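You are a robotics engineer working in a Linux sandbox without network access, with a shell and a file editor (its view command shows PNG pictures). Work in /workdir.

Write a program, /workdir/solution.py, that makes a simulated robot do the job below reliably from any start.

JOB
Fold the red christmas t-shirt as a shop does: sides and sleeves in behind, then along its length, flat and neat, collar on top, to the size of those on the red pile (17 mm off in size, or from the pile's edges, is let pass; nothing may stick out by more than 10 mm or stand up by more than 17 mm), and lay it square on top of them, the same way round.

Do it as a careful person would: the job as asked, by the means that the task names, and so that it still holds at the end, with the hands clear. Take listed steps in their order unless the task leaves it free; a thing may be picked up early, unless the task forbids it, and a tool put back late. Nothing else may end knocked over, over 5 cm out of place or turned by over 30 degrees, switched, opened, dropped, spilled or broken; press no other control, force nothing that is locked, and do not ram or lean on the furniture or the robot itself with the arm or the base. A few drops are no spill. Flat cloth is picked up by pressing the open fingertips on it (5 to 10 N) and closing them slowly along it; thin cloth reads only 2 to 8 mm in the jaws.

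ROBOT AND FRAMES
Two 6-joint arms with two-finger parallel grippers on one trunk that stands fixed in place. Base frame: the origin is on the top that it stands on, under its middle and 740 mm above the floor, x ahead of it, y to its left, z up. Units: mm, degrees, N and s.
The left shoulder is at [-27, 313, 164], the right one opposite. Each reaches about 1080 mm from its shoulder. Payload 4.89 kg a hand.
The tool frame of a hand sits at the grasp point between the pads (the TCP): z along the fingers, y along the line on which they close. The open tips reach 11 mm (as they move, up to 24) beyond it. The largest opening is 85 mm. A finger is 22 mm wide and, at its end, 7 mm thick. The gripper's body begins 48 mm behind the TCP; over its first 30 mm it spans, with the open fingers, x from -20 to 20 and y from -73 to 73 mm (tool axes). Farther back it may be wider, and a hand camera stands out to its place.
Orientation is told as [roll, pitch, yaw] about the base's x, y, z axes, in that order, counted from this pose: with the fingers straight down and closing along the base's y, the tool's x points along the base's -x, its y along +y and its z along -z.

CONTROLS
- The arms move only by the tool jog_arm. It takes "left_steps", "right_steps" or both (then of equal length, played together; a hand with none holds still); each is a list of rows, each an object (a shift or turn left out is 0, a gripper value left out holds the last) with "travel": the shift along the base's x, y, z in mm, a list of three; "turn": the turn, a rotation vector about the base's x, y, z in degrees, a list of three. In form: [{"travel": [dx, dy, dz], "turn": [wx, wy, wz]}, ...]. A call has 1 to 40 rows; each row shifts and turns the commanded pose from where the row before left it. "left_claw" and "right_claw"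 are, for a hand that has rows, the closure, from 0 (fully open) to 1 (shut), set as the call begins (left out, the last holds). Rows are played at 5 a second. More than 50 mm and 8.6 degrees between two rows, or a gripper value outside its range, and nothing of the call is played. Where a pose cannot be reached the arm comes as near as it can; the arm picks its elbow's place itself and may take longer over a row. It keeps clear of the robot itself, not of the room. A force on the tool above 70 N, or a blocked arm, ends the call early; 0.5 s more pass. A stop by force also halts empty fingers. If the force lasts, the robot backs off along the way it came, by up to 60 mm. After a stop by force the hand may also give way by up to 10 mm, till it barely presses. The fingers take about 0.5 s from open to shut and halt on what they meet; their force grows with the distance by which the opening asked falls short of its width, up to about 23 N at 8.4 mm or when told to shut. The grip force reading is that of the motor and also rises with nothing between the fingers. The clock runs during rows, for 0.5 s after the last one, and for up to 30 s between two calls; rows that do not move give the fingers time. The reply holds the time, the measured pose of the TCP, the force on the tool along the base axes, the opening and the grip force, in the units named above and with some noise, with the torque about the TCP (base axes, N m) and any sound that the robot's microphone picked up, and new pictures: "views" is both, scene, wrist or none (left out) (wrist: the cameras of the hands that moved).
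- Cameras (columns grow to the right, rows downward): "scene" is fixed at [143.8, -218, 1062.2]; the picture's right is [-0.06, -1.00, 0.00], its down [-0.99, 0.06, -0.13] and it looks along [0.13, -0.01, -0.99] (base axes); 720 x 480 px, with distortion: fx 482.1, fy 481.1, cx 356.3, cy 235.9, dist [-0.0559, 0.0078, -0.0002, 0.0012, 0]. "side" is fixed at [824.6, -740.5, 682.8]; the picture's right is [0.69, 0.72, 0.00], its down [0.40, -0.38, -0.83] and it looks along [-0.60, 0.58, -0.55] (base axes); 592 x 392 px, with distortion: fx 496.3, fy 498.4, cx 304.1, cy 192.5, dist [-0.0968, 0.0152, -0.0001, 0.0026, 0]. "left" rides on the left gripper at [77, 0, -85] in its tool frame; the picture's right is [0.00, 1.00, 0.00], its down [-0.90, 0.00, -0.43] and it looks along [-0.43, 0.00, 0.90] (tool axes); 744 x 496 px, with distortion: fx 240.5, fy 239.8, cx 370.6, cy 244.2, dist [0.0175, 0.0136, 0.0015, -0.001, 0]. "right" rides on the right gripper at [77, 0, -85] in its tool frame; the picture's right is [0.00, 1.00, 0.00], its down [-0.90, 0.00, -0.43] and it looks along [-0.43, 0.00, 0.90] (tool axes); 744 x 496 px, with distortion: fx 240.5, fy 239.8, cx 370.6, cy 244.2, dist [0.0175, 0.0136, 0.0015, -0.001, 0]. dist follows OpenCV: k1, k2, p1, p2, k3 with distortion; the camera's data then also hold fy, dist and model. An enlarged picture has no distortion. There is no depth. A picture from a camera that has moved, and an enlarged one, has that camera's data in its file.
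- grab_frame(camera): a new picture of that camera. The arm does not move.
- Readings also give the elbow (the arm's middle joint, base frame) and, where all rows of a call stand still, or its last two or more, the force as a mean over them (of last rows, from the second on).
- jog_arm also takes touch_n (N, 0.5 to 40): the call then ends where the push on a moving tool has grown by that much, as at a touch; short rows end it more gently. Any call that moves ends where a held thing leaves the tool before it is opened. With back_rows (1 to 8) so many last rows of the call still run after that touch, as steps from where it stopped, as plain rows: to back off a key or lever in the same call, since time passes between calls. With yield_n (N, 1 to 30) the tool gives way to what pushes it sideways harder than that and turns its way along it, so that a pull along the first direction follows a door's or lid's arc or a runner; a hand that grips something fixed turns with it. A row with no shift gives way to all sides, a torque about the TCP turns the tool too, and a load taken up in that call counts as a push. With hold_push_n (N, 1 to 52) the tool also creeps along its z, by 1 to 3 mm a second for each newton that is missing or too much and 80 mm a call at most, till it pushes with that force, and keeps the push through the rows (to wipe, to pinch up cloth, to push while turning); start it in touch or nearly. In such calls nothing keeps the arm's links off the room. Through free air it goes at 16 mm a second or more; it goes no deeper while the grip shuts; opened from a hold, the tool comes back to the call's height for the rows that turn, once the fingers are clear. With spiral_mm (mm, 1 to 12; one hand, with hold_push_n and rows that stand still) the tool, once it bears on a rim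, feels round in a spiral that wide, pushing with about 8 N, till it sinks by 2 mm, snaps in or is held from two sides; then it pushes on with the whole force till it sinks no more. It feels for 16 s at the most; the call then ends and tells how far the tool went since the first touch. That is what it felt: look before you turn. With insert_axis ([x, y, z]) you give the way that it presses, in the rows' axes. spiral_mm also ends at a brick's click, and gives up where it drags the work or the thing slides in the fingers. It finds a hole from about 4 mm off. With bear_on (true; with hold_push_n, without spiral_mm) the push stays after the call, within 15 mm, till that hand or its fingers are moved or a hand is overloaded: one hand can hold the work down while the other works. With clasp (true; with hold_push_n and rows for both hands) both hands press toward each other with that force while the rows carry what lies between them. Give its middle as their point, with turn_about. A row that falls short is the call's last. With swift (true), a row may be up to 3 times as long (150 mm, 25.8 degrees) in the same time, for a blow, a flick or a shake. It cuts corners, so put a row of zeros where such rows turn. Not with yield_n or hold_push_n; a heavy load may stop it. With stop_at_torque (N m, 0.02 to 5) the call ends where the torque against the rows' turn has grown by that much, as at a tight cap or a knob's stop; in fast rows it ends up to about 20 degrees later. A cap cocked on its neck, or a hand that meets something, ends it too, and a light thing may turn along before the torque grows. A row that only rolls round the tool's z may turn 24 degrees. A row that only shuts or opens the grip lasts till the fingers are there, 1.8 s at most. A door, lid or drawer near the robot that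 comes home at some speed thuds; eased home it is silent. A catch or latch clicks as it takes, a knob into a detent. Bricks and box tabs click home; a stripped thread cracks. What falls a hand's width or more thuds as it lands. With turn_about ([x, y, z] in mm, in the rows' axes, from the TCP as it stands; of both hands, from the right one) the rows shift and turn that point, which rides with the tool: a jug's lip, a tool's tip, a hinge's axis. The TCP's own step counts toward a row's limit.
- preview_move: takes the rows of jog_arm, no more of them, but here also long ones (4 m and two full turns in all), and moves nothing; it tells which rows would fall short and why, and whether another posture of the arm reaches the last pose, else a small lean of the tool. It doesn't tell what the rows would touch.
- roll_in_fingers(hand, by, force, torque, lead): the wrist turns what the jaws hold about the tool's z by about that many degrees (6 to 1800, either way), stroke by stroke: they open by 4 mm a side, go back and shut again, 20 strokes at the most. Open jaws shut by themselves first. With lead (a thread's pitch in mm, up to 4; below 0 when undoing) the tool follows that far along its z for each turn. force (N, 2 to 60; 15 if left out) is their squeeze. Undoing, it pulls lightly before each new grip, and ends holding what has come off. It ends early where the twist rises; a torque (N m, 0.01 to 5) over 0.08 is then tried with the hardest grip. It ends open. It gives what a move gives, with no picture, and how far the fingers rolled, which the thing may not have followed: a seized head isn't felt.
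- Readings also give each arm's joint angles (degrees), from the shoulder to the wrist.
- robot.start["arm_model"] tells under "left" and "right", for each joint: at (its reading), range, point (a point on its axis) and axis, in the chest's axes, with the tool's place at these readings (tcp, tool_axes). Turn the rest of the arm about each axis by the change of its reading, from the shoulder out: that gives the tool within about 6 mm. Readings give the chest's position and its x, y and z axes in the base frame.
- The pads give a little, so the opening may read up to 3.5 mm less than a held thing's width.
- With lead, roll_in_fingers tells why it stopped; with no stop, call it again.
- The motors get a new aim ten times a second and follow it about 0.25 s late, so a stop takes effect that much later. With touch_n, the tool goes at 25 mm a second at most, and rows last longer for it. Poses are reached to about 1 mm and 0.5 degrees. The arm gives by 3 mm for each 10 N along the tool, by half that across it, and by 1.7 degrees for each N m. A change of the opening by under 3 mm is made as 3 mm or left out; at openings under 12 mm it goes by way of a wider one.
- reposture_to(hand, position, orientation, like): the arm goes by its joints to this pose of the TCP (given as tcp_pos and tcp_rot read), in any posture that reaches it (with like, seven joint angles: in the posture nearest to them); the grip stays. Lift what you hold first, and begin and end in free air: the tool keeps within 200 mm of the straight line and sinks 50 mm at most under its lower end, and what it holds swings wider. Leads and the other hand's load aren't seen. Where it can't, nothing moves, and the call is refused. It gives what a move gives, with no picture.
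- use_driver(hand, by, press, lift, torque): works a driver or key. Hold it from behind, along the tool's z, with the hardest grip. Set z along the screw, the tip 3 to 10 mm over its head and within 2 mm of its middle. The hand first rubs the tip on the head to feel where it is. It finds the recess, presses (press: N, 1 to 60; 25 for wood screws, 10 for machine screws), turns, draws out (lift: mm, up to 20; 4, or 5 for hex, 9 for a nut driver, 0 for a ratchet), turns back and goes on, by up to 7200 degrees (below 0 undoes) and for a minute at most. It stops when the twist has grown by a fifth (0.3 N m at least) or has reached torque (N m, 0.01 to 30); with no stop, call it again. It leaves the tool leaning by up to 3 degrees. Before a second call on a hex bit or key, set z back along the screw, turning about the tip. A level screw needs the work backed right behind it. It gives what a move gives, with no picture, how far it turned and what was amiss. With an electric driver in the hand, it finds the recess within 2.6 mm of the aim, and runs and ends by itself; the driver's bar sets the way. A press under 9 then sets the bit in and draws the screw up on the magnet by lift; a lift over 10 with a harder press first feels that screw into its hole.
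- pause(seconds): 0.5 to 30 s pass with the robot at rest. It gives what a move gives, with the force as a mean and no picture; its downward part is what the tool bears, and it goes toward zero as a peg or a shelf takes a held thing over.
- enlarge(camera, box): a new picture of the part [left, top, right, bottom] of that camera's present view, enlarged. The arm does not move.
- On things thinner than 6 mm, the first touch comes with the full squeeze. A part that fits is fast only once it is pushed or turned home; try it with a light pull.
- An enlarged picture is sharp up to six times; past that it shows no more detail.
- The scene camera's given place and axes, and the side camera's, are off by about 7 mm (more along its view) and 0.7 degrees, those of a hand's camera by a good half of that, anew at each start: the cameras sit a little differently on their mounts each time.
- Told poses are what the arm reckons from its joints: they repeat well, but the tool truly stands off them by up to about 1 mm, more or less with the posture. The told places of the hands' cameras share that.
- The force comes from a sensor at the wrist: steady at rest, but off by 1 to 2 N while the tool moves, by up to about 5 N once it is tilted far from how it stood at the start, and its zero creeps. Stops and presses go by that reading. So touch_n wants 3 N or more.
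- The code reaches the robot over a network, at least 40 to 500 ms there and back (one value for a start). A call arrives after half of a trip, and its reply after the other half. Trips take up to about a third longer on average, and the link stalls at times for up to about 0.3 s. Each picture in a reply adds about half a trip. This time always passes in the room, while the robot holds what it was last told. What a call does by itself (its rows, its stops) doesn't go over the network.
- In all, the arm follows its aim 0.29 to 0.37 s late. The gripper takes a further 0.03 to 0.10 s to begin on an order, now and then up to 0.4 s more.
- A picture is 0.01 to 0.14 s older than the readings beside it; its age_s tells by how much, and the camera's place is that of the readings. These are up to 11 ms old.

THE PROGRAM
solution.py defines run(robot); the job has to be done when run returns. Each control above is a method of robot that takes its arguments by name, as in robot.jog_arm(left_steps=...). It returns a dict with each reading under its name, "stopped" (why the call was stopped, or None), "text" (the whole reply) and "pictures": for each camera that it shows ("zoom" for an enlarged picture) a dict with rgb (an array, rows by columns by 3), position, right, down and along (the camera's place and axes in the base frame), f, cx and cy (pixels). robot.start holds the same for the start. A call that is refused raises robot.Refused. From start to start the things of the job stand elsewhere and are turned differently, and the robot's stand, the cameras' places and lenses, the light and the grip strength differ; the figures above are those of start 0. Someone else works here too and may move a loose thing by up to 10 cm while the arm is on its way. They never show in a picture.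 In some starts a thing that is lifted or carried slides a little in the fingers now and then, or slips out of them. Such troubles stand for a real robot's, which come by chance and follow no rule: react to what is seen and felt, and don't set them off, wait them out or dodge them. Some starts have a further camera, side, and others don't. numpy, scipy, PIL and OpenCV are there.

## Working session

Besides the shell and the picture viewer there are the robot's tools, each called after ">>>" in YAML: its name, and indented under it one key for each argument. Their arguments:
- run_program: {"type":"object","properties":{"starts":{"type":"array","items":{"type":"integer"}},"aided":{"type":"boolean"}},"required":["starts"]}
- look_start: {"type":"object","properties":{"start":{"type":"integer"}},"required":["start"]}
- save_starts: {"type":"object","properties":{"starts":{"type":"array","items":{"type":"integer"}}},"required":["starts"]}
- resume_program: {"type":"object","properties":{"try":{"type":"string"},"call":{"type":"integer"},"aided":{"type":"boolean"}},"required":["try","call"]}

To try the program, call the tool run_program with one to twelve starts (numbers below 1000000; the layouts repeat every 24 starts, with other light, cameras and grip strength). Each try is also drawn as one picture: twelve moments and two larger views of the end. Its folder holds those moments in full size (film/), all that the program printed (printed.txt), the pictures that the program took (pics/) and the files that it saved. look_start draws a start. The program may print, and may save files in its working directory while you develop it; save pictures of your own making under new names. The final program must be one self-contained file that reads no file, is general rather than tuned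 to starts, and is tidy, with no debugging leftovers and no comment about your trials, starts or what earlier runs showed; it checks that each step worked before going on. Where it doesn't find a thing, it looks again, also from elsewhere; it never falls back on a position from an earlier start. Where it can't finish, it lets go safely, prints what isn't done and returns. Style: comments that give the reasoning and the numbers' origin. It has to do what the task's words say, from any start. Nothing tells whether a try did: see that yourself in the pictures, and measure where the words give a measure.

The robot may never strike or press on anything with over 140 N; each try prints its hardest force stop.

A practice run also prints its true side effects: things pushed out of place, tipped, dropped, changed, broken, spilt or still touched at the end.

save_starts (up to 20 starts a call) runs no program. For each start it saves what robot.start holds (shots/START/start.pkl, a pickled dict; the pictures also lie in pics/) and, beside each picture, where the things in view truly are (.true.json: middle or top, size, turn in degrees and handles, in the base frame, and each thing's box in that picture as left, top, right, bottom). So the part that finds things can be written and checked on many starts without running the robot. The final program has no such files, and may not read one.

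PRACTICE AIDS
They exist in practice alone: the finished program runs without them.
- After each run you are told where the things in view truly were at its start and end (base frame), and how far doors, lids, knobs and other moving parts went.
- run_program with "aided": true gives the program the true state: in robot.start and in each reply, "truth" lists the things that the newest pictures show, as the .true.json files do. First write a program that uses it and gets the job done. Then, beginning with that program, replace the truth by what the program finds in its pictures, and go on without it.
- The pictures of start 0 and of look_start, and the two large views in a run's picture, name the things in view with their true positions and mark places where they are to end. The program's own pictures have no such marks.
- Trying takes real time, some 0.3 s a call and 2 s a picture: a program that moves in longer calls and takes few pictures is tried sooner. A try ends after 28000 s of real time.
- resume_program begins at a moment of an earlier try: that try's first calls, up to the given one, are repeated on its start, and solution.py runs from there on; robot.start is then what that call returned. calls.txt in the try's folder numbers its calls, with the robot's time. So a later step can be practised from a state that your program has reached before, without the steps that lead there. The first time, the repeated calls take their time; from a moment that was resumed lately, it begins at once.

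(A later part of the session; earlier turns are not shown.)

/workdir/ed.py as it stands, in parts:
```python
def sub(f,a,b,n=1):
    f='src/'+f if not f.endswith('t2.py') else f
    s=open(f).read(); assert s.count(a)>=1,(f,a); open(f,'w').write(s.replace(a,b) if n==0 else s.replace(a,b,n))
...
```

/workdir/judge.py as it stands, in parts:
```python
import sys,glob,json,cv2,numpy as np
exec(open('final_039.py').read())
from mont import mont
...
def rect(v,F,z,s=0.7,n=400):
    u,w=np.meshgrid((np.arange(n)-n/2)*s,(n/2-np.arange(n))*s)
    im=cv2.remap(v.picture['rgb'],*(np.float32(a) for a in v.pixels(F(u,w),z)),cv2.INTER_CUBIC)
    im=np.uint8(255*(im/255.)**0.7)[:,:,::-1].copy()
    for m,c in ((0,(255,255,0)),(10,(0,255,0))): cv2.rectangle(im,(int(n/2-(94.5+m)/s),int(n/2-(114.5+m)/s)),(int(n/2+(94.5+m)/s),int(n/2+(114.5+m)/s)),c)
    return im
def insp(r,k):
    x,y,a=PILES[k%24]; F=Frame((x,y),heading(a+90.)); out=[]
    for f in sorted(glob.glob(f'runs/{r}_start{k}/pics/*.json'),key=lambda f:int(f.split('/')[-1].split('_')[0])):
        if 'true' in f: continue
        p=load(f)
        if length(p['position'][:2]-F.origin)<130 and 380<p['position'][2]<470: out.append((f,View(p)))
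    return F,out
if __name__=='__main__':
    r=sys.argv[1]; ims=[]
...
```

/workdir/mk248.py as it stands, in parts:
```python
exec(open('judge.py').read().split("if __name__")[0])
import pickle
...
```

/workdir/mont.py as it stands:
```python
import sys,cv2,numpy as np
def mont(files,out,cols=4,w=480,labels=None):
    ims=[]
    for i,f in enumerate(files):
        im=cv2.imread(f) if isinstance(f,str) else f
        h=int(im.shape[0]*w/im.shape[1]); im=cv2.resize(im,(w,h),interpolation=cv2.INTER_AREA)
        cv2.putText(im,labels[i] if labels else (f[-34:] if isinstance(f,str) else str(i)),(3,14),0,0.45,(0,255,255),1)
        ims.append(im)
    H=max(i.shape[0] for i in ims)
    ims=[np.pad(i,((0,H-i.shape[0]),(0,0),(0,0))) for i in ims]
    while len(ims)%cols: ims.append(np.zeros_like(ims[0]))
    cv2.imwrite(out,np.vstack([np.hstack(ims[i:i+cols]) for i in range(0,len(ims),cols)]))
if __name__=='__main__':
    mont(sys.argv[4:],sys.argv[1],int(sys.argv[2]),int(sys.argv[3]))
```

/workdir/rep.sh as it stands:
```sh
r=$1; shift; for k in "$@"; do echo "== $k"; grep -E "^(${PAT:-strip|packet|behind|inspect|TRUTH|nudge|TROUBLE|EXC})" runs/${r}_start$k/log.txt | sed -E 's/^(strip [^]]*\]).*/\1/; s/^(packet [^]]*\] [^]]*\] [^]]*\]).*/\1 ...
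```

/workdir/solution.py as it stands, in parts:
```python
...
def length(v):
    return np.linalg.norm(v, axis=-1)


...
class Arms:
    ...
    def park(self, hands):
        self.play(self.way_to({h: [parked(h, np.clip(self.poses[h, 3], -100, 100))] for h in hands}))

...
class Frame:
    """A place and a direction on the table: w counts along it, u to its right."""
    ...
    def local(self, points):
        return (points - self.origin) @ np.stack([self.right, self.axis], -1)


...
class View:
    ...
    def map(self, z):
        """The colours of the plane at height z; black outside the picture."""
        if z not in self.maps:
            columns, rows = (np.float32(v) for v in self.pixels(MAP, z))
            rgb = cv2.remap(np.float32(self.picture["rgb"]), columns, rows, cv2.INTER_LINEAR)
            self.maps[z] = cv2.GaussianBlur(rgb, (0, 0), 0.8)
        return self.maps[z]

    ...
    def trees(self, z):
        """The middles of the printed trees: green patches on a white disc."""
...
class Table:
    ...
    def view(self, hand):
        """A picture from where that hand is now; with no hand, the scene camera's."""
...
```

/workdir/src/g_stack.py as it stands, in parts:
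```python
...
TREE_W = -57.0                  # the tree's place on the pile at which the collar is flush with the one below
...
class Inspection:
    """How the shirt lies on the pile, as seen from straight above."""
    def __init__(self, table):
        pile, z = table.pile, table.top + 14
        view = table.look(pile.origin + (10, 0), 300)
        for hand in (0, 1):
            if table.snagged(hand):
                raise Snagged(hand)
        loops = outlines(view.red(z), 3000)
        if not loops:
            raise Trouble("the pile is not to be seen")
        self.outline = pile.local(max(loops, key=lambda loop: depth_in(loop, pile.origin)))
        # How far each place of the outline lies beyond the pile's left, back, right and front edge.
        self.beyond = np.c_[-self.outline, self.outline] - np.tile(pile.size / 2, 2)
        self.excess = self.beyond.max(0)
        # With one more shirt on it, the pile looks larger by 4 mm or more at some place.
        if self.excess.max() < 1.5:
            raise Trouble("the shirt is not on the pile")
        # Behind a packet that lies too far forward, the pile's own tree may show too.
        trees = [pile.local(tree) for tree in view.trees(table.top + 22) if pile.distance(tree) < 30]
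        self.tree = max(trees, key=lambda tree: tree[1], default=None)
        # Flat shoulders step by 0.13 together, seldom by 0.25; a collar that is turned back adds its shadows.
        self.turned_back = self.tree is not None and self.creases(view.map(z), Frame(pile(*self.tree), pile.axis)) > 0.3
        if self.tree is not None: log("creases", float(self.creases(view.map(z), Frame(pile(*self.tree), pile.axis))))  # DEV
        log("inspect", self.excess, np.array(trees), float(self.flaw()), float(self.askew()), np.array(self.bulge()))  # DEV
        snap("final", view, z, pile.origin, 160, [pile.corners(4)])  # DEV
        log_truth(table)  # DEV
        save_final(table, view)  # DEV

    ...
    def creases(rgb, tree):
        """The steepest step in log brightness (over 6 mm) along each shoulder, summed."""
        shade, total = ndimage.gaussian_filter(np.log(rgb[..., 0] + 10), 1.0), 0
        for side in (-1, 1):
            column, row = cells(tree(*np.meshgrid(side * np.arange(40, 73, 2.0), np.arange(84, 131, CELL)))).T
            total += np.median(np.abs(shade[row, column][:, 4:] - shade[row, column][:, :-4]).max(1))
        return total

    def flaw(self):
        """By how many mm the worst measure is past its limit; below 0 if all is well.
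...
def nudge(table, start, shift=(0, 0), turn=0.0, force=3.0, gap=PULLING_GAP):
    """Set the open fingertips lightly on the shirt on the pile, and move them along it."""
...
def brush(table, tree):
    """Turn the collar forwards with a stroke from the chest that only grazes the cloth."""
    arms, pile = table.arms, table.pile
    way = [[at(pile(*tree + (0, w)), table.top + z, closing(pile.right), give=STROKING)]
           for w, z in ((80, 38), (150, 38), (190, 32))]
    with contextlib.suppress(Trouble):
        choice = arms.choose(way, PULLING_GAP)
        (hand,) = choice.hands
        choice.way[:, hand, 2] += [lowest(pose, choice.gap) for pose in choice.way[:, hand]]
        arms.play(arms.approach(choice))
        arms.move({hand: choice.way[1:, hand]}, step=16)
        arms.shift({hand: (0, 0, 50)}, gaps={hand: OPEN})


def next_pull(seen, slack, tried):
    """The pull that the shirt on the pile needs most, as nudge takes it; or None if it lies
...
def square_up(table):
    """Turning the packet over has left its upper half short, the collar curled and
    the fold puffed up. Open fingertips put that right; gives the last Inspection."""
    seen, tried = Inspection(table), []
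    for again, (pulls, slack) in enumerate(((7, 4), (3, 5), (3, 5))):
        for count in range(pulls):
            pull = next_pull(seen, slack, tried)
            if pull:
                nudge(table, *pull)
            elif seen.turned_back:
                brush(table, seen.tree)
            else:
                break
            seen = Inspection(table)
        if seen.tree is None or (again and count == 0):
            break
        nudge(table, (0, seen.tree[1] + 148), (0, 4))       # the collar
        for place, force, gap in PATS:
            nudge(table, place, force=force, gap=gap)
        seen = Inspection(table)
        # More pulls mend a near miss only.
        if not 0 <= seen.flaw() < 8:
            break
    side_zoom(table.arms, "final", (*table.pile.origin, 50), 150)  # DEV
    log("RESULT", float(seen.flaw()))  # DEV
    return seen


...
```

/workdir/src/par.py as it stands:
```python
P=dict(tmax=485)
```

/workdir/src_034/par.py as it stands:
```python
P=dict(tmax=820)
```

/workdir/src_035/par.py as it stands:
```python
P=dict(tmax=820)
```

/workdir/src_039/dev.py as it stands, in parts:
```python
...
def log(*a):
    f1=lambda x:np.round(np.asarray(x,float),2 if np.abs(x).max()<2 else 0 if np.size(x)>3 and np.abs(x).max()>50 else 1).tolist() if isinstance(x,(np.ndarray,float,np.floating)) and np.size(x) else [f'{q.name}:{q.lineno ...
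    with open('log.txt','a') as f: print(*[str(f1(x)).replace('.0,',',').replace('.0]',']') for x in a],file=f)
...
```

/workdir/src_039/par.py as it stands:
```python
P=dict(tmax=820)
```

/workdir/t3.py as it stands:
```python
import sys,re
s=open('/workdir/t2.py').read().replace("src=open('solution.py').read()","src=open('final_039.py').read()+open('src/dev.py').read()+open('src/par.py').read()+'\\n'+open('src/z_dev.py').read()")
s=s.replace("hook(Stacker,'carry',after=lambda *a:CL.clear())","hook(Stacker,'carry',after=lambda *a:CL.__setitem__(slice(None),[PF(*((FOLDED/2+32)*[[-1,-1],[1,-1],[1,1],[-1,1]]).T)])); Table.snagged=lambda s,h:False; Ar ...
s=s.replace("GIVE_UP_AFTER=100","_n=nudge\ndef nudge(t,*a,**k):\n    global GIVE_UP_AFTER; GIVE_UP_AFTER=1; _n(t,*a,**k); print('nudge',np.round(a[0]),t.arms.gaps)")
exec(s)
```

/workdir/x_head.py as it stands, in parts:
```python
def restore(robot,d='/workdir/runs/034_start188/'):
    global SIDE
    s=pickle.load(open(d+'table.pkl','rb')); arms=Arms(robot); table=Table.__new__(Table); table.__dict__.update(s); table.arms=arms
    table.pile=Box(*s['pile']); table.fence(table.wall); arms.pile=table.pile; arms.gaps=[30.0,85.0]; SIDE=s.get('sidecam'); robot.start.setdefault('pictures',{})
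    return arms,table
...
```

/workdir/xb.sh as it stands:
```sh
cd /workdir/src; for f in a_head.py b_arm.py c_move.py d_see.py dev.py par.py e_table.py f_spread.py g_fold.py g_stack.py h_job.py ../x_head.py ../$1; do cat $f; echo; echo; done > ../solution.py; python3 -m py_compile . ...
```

View /workdir/v/m.png

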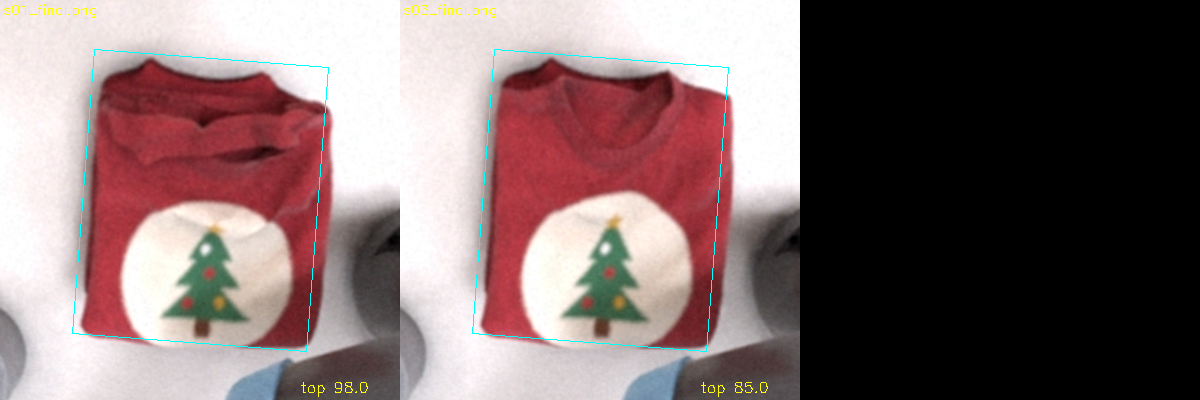

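```bash
cd /workdir; cat > e6.py <<'EOF'
from ed import *
sub('g_stack.py','''        # Flat shoulders step by 0.13 together, seldom by 0.25; a collar that is turned back adds its shadows.
        self.turned_back = self.tree is not None and self.creases(view.map(z), Frame(pile(*self.tree), pile.axis)) > 0.3
''','''        # Flat shoulders step by about 0.13 together; a collar that is turned back adds its
        # shadows. It is judged only near its place, since edges beside it would count too.
        self.turned_back = (self.tree is not None and abs(self.tree[1] - TREE_W) < 18
                            and self.creases(view.map(z), Frame(pile(*self.tree), pile.axis)) > 0.3)
''')
sub('g_stack.py','''    """Turn the collar forwards with a stroke from the chest that only grazes the cloth."""''',
'''    """Turn the collar forwards. It stands about 60 mm above the pile and the
    chest 25; the stroke goes between the two, or the chest would come along."""''')
sub('g_stack.py','''            pull = next_pull(seen, slack, tried)
            if pull:
                nudge(table, *pull)
            elif seen.turned_back:
                brush(table, seen.tree)
            else:
                break
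''','''            if seen.turned_back and strokes < 2:
                strokes += 1
                brush(table, seen.tree)
            else:
                pull = next_pull(seen, slack, tried)
                if pull is None:
                    break
                nudge(table, *pull)
''')
sub('g_stack.py','seen, tried = Inspection(table), []','seen, tried, strokes = Inspection(table), [], 0')
EOF
python3 e6.py; python3 final.py; cp solution.py final_042.py; diff final_039.py final_042.py
cat > j5.py <<'EOF'
exec(open('judge.py').read().split("if __name__")[0].replace('final_039','final_042'))
for k in (241,248,255,262,269,276,283,290,297,304):
    F,o=insp('039',k); r=[]
    for f,v in o:
        ts=[F.local(q) for q in v.trees(57) if length(q-F.origin)<150]
        if ts:
            t=max(ts,key=lambda q:q[1])
            if abs(t[1]-TREE_W)<24: r.append(Inspection.creases(v.map(49),Frame(F(*t),F.axis)))
    print(k,len(r),np.round(sorted(r)[-4:],2).astype(float).round(2))
EOF
python3 j5.py
echo "P=dict(tmax=585)" > src/par.py
cat > x3.py <<'EOF'
def run(robot):
    arms,table=restore(robot,'/workdir/t248_'); arms.gaps=[30.0,30.0]
    try: log('END',float(square_up(table).flaw())); arms.park((0,1))
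    except Done: pass
    except Exception as e: log('EXC',traceback.format_exc()[-900:]); print('EXC',str(e)[:150])
EOF
sh xb.sh x3.py
```

```text
undefined set()
unused {'__call__', '_', 'run'}
2091 lines; long: []
1737a1738
> STROKING = (0, 0, 0, 10, 20, 3)
1902a1904,1916
>         # Flat shoulders step by about 0.13 together; a collar that is turned back adds its
>         # shadows. It is judged only near its place, since edges beside it would count too.
>         self.turned_back = (self.tree is not None and abs(self.tree[1] - TREE_W) < 18
>                             and self.creases(view.map(z), Frame(pile(*self.tree), pile.axis)) > 0.3)
> 
>     @staticmethod
>     def creases(rgb, tree):
>         """The steepest step in log brightness (over 6 mm) along each shoulder, summed."""
>         shade, total = ndimage.gaussian_filter(np.log(rgb[..., 0] + 10), 1.0), 0
>         for side in (-1, 1):
>             column, row = cells(tree(*np.meshgrid(side * np.arange(40, 73, 2.0), np.arange(84, 131, CELL)))).T
>             total += np.median(np.abs(shade[row, column][:, 4:] - shade[row, column][:, :-4]).max(1))
>         return total
1909c1923
<         if self.tree is None:
---
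>         if self.tree is None or self.turned_back:
1934c1948
<     way = [[at(pile(*place), table.top, closing(pile.right) + yaw, give=(0, 0, 0, 10, 20, 3))]
---
>     way = [[at(pile(*place), table.top, closing(pile.right) + yaw, give=STROKING)]
1939a1954,1968
> def brush(table, tree):
>     """Turn the collar forwards. It stands about 60 mm above the pile and the
>     chest 25; the stroke goes between the two, or the chest would come along."""
>     arms, pile = table.arms, table.pile
>     way = [[at(pile(*tree + (0, w)), table.top + z, closing(pile.right), give=STROKING)]
>            for w, z in ((80, 38), (150, 38), (190, 32))]
>     with contextlib.suppress(Trouble):
>         choice = arms.choose(way, PULLING_GAP)
>         (hand,) = choice.hands
>         choice.way[:, hand, 2] += [lowest(pose, choice.gap) for pose in choice.way[:, hand]]
>         arms.play(arms.approach(choice))
>         arms.move({hand: choice.way[1:, hand]}, step=16)
>         arms.shift({hand: (0, 0, 50)}, gaps={hand: OPEN})
> 
> 
1973c2002
<     seen, tried = Inspection(table), []
---
>     seen, tried, strokes = Inspection(table), [], 0
1976,1979c2005,2012
<             pull = next_pull(seen, slack, tried)
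<             if pull is None:
<                 break
<             nudge(table, *pull)
---
>             if seen.turned_back and strokes < 2:
>                 strokes += 1
>                 brush(table, seen.tree)
>             else:
>                 pull = next_pull(seen, slack, tried)
>                 if pull is None:
>                     break
>                 nudge(table, *pull)
241 11 [0.18 0.19 0.2  0.2 ]
248 9 [0.5  0.54 0.62 0.71]
255 39 [0.21 0.22 0.41 0.41]
262 16 [0.23 0.25 0.56 0.59]
269 18 [0.15 0.18 0.18 0.19]
276 10 [0.14 0.15 0.15 0.17]
283 8 [0.15 0.15 0.15 0.15]
290 8 [0.14 0.14 0.15 0.15]
297 18 [0.17 0.18 0.23 0.27]
304 21 [0.17 0.21 0.21 0.22]
```

>>> resume_program:
  try: "039_start248"
  call: 267
  aided: true

```text
start 248: the program ran to its end; ended at 568 s after 129 calls; force stops 0; side effects: none; picture: runs/042_start248/film.png
truly, at the start (base frame, mm): red christmas t-shirt middle [227.0, 110.0, 26.0], its own corners (two of the hem, then the upper outer ends) [[243.0, 100.0, 1.0], [221.0, 163.0, 1.0], [206.0, 202.0, 5.0], [278.0, 25.0, 1.0]], the middle of its top edge [248.0, 223.0, 1.0], 24% lying open
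truly, at the end (base frame, mm): red christmas t-shirt middle [138.0, -208.0, 53.0], its own corners (two of the hem, then the upper outer ends) [[225.0, -196.0, 52.0], [214.0, -263.0, 51.0], [197.0, -208.0, 67.0], [193.0, -153.0, 55.0]], the middle of its top edge [241.0, -213.0, 43.0], 27% lying open
```

```bash
cd /workdir; cp final_042.py solution.py; grep -E "^(creases|inspect|TRUTH|RESULT|END|EXC)" runs/042_start248/log.txt | sed -E 's/ pile err.*//' | cut -c1-140 | head -40; python3 -c "
from mont import mont; import glob,cv2
f=sorted(glob.glob('runs/042_start248/s*_final.png')); mont([cv2.imread(x) for x in f],'v/m.png',5,360,[x[-13:] for x in f])"
```

```text
creases 0.38
inspect [-0.9, 6.6, 15.3, -0.6] [[10.8, -63.3]] inf -3.8 [1, -12.8, 8.3]
TRUTH corners [[96, -101], [93, 86], [-84, 86], [-77, -101]] thick 56.0 neck [10, 46]
creases 0.15
inspect [-0.8, 5.9, 15.3, -0.6] [[12.3, -60.3]] 1.31 -3.8 [1, 7.1, 8.3]
TRUTH corners [[96, -101], [88, 96], [-85, 87], [-77, -101]] thick 42.0 neck [13.9, 93.6]
creases 0.15
inspect [4.5, 7.9, 11.3, -0.5] [[3.1, -61.2]] -2.7 -4.0 [1, -1.9, 4.3]
TRUTH corners [[96, -101], [93, 87], [-89, 87], [-78, -103]] thick 45.0 neck [4.8, 94.8]
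creases 0.16
inspect [5.6, 7.9, 11, -0.7] [[-0.9, -60.2]] -3.0 -3.7 [1, 4.6, 4]
TRUTH corners [[95, -100], [92, 86], [-90, 86], [-78, -104]] thick 46.0 neck [4.8, 93.8]
creases 0.12
inspect [5.9, 9.5, 11.4, -1.6] [[1.4, -59.3]] -2.6 -3.3 [1, 16, 4.4]
TRUTH corners [[93, -102], [83, 96], [-92, 84], [-85, -105]] thick 40.0 neck [-2.4, 96.2]
RESULT -2.6
END -2.6
```

View /workdir/v/m.png

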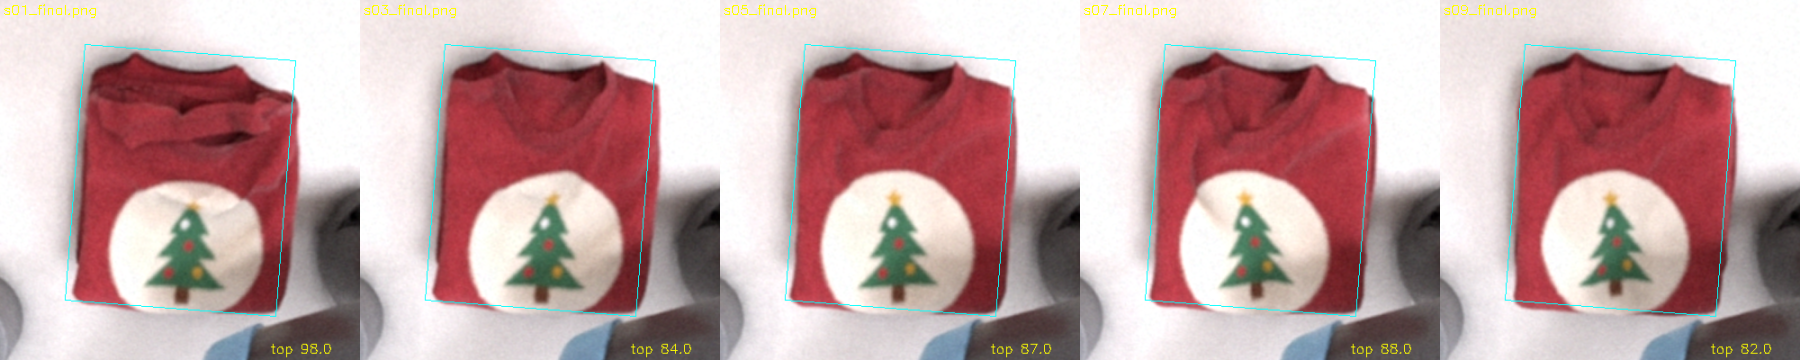

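```bash
cd /workdir; cat > j6.py <<'EOF'
exec(open('judge.py').read().split("if __name__")[0].replace('final_039','final_042'))
ims=[];lab=[]
for k in (241,255,262,269,276,283,290,297,304):
    F,o=insp('039',k)
    for i,(f,v) in enumerate(o):
        ts=[F.local(q) for q in v.trees(57) if length(q-F.origin)<150]
        if ts:
            t=max(ts,key=lambda q:q[1]); c=Inspection.creases(v.map(49),Frame(F(*t),F.axis))
            if c>0.3 and abs(t[1]-TREE_W)<24: ims.append(rect(v,F,52)); lab.append(f"{k} {f.split('/')[-1][:-5]} {c:.2f} w{t[1]:.0f}")
    print(k,'last %.2f'%c,end='; ')
mont(ims,'v/m.png',4,400,lab)
EOF
python3 j6.py; echo; echo "P=dict(tmax=2000)" > src/par.py; sed -i 's/final_039/final_042/' t3.py; (OMP_NUM_THREADS=1 timeout 200 python3 t3.py 2 2>&1 | tail -4 | cut -c1-160); cmp solution.py final_042.py && python3 -m py_compile solution.py && grep -cE "DEV|log\(|open\(|pickle|truth|snap\(" solution.py; sed -n '/^# The job/,$p' solution.py
```

```text
241 last 0.17; 255 last 0.14; 262 last 0.14; 269 last 0.12; 276 last 0.12; 283 last 0.15; 290 last 0.13; 297 last 0.12; 304 last 0.16; 
It sticks out by 19 mm at the most.
The shirt lies folded and square on the pile.
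2 t 356.4 22.6 cost []
   
2
# The job
# ---------------------------------------------------------------------------

def attempt(table, spreader, place, chest):
    """Spread, fold and stack the shirt once. Gives how it then lies on the pile."""
    folder = Folder(table, spreader.spread(place, chest))
    stacker = Stacker(table, *persist(folder.fold_length, folder.fold_sides()))
    table.measure_pile()
    persist(stacker.lay)
    return square_up(table)


def work(arms):
    """Try till the shirt lies well. Gives what is still amiss then, or None."""
    table, chest, amiss = None, None, "nothing could be begun"
    for _ in range(12):
        try:
            if table is None:
                table = Table(arms)
                spreader, place = Spreader(table), table.place(260, 110)
            seen = attempt(table, spreader, place, chest)
            if seen.flaw() < arms.leeway():
                print("It sticks out by %.0f mm at the most." % max(seen.excess.max() - PILE_BEVEL, 0))
                return None
            amiss = "the shirt does not lie square on the pile"
            # There is no time left to fold it anew, and it is better on the pile than half open.
            if arms.time() > GIVE_UP_AFTER - TRY_TIME / 2 and seen.tree is not None:
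                break
            chest = table.pile(0, 50) if seen.tree is None else table.pile(*seen.tree + (0, 105))
        except Snagged as why:
            amiss, chest, place = str(why), None, table.resting_place()
            if not shed(table, why.hand):
                break
        # A picture that shows something unforeseen may upset the arithmetic too;
        # the answer is the same: let go, look again and start over.
        except Exception as why:
            amiss, chest = str(why), None
            place = table.resting_place() if table else np.array([300.0, 0.0])
            arms.set_down(place)
        if arms.time() > GIVE_UP_AFTER:
            break
        print("Starting over:", amiss)
    return amiss


def run(robot):
    arms = Arms(robot)
    amiss = work(arms)
    with contextlib.suppress(Trouble):
        arms.park((0, 1))
    print("Not done: %s." % amiss if amiss else "The shirt lies folded and square on the pile.")
```

View /workdir/v/m.png

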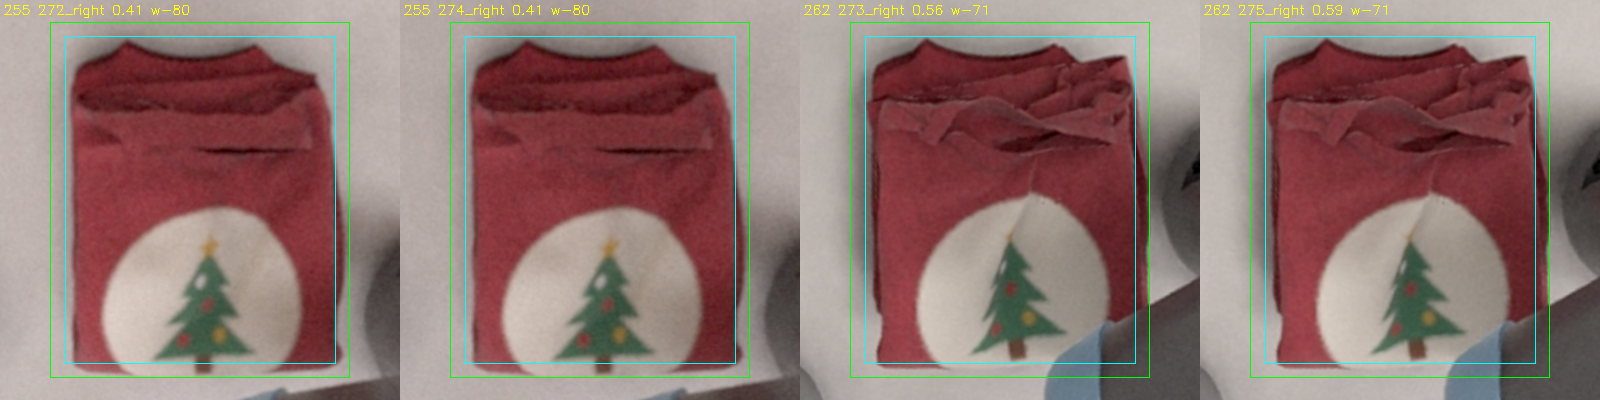

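```bash
cd /workdir; grep -nE "DEV|log\(|open\(|pickle|truth|snap\(" solution.py | cut -c1-120; grep -n "^import\|^from" solution.py; cmp solution.py final_042.py && echo final in place
```

```text
1014:            step = ndimage.gaussian_filter1d(np.log(rgb + 5), 2, axis=0, order=1)
1912:        shade, total = ndimage.gaussian_filter(np.log(rgb[..., 0] + 10), 1.0), 0
14:import contextlib
15:import itertools
16:from collections import namedtuple
18:import cv2
19:import numpy as np
20:from scipy import ndimage, optimize, spatial, stats
21:from scipy.spatial.transform import Rotation
final in place
```

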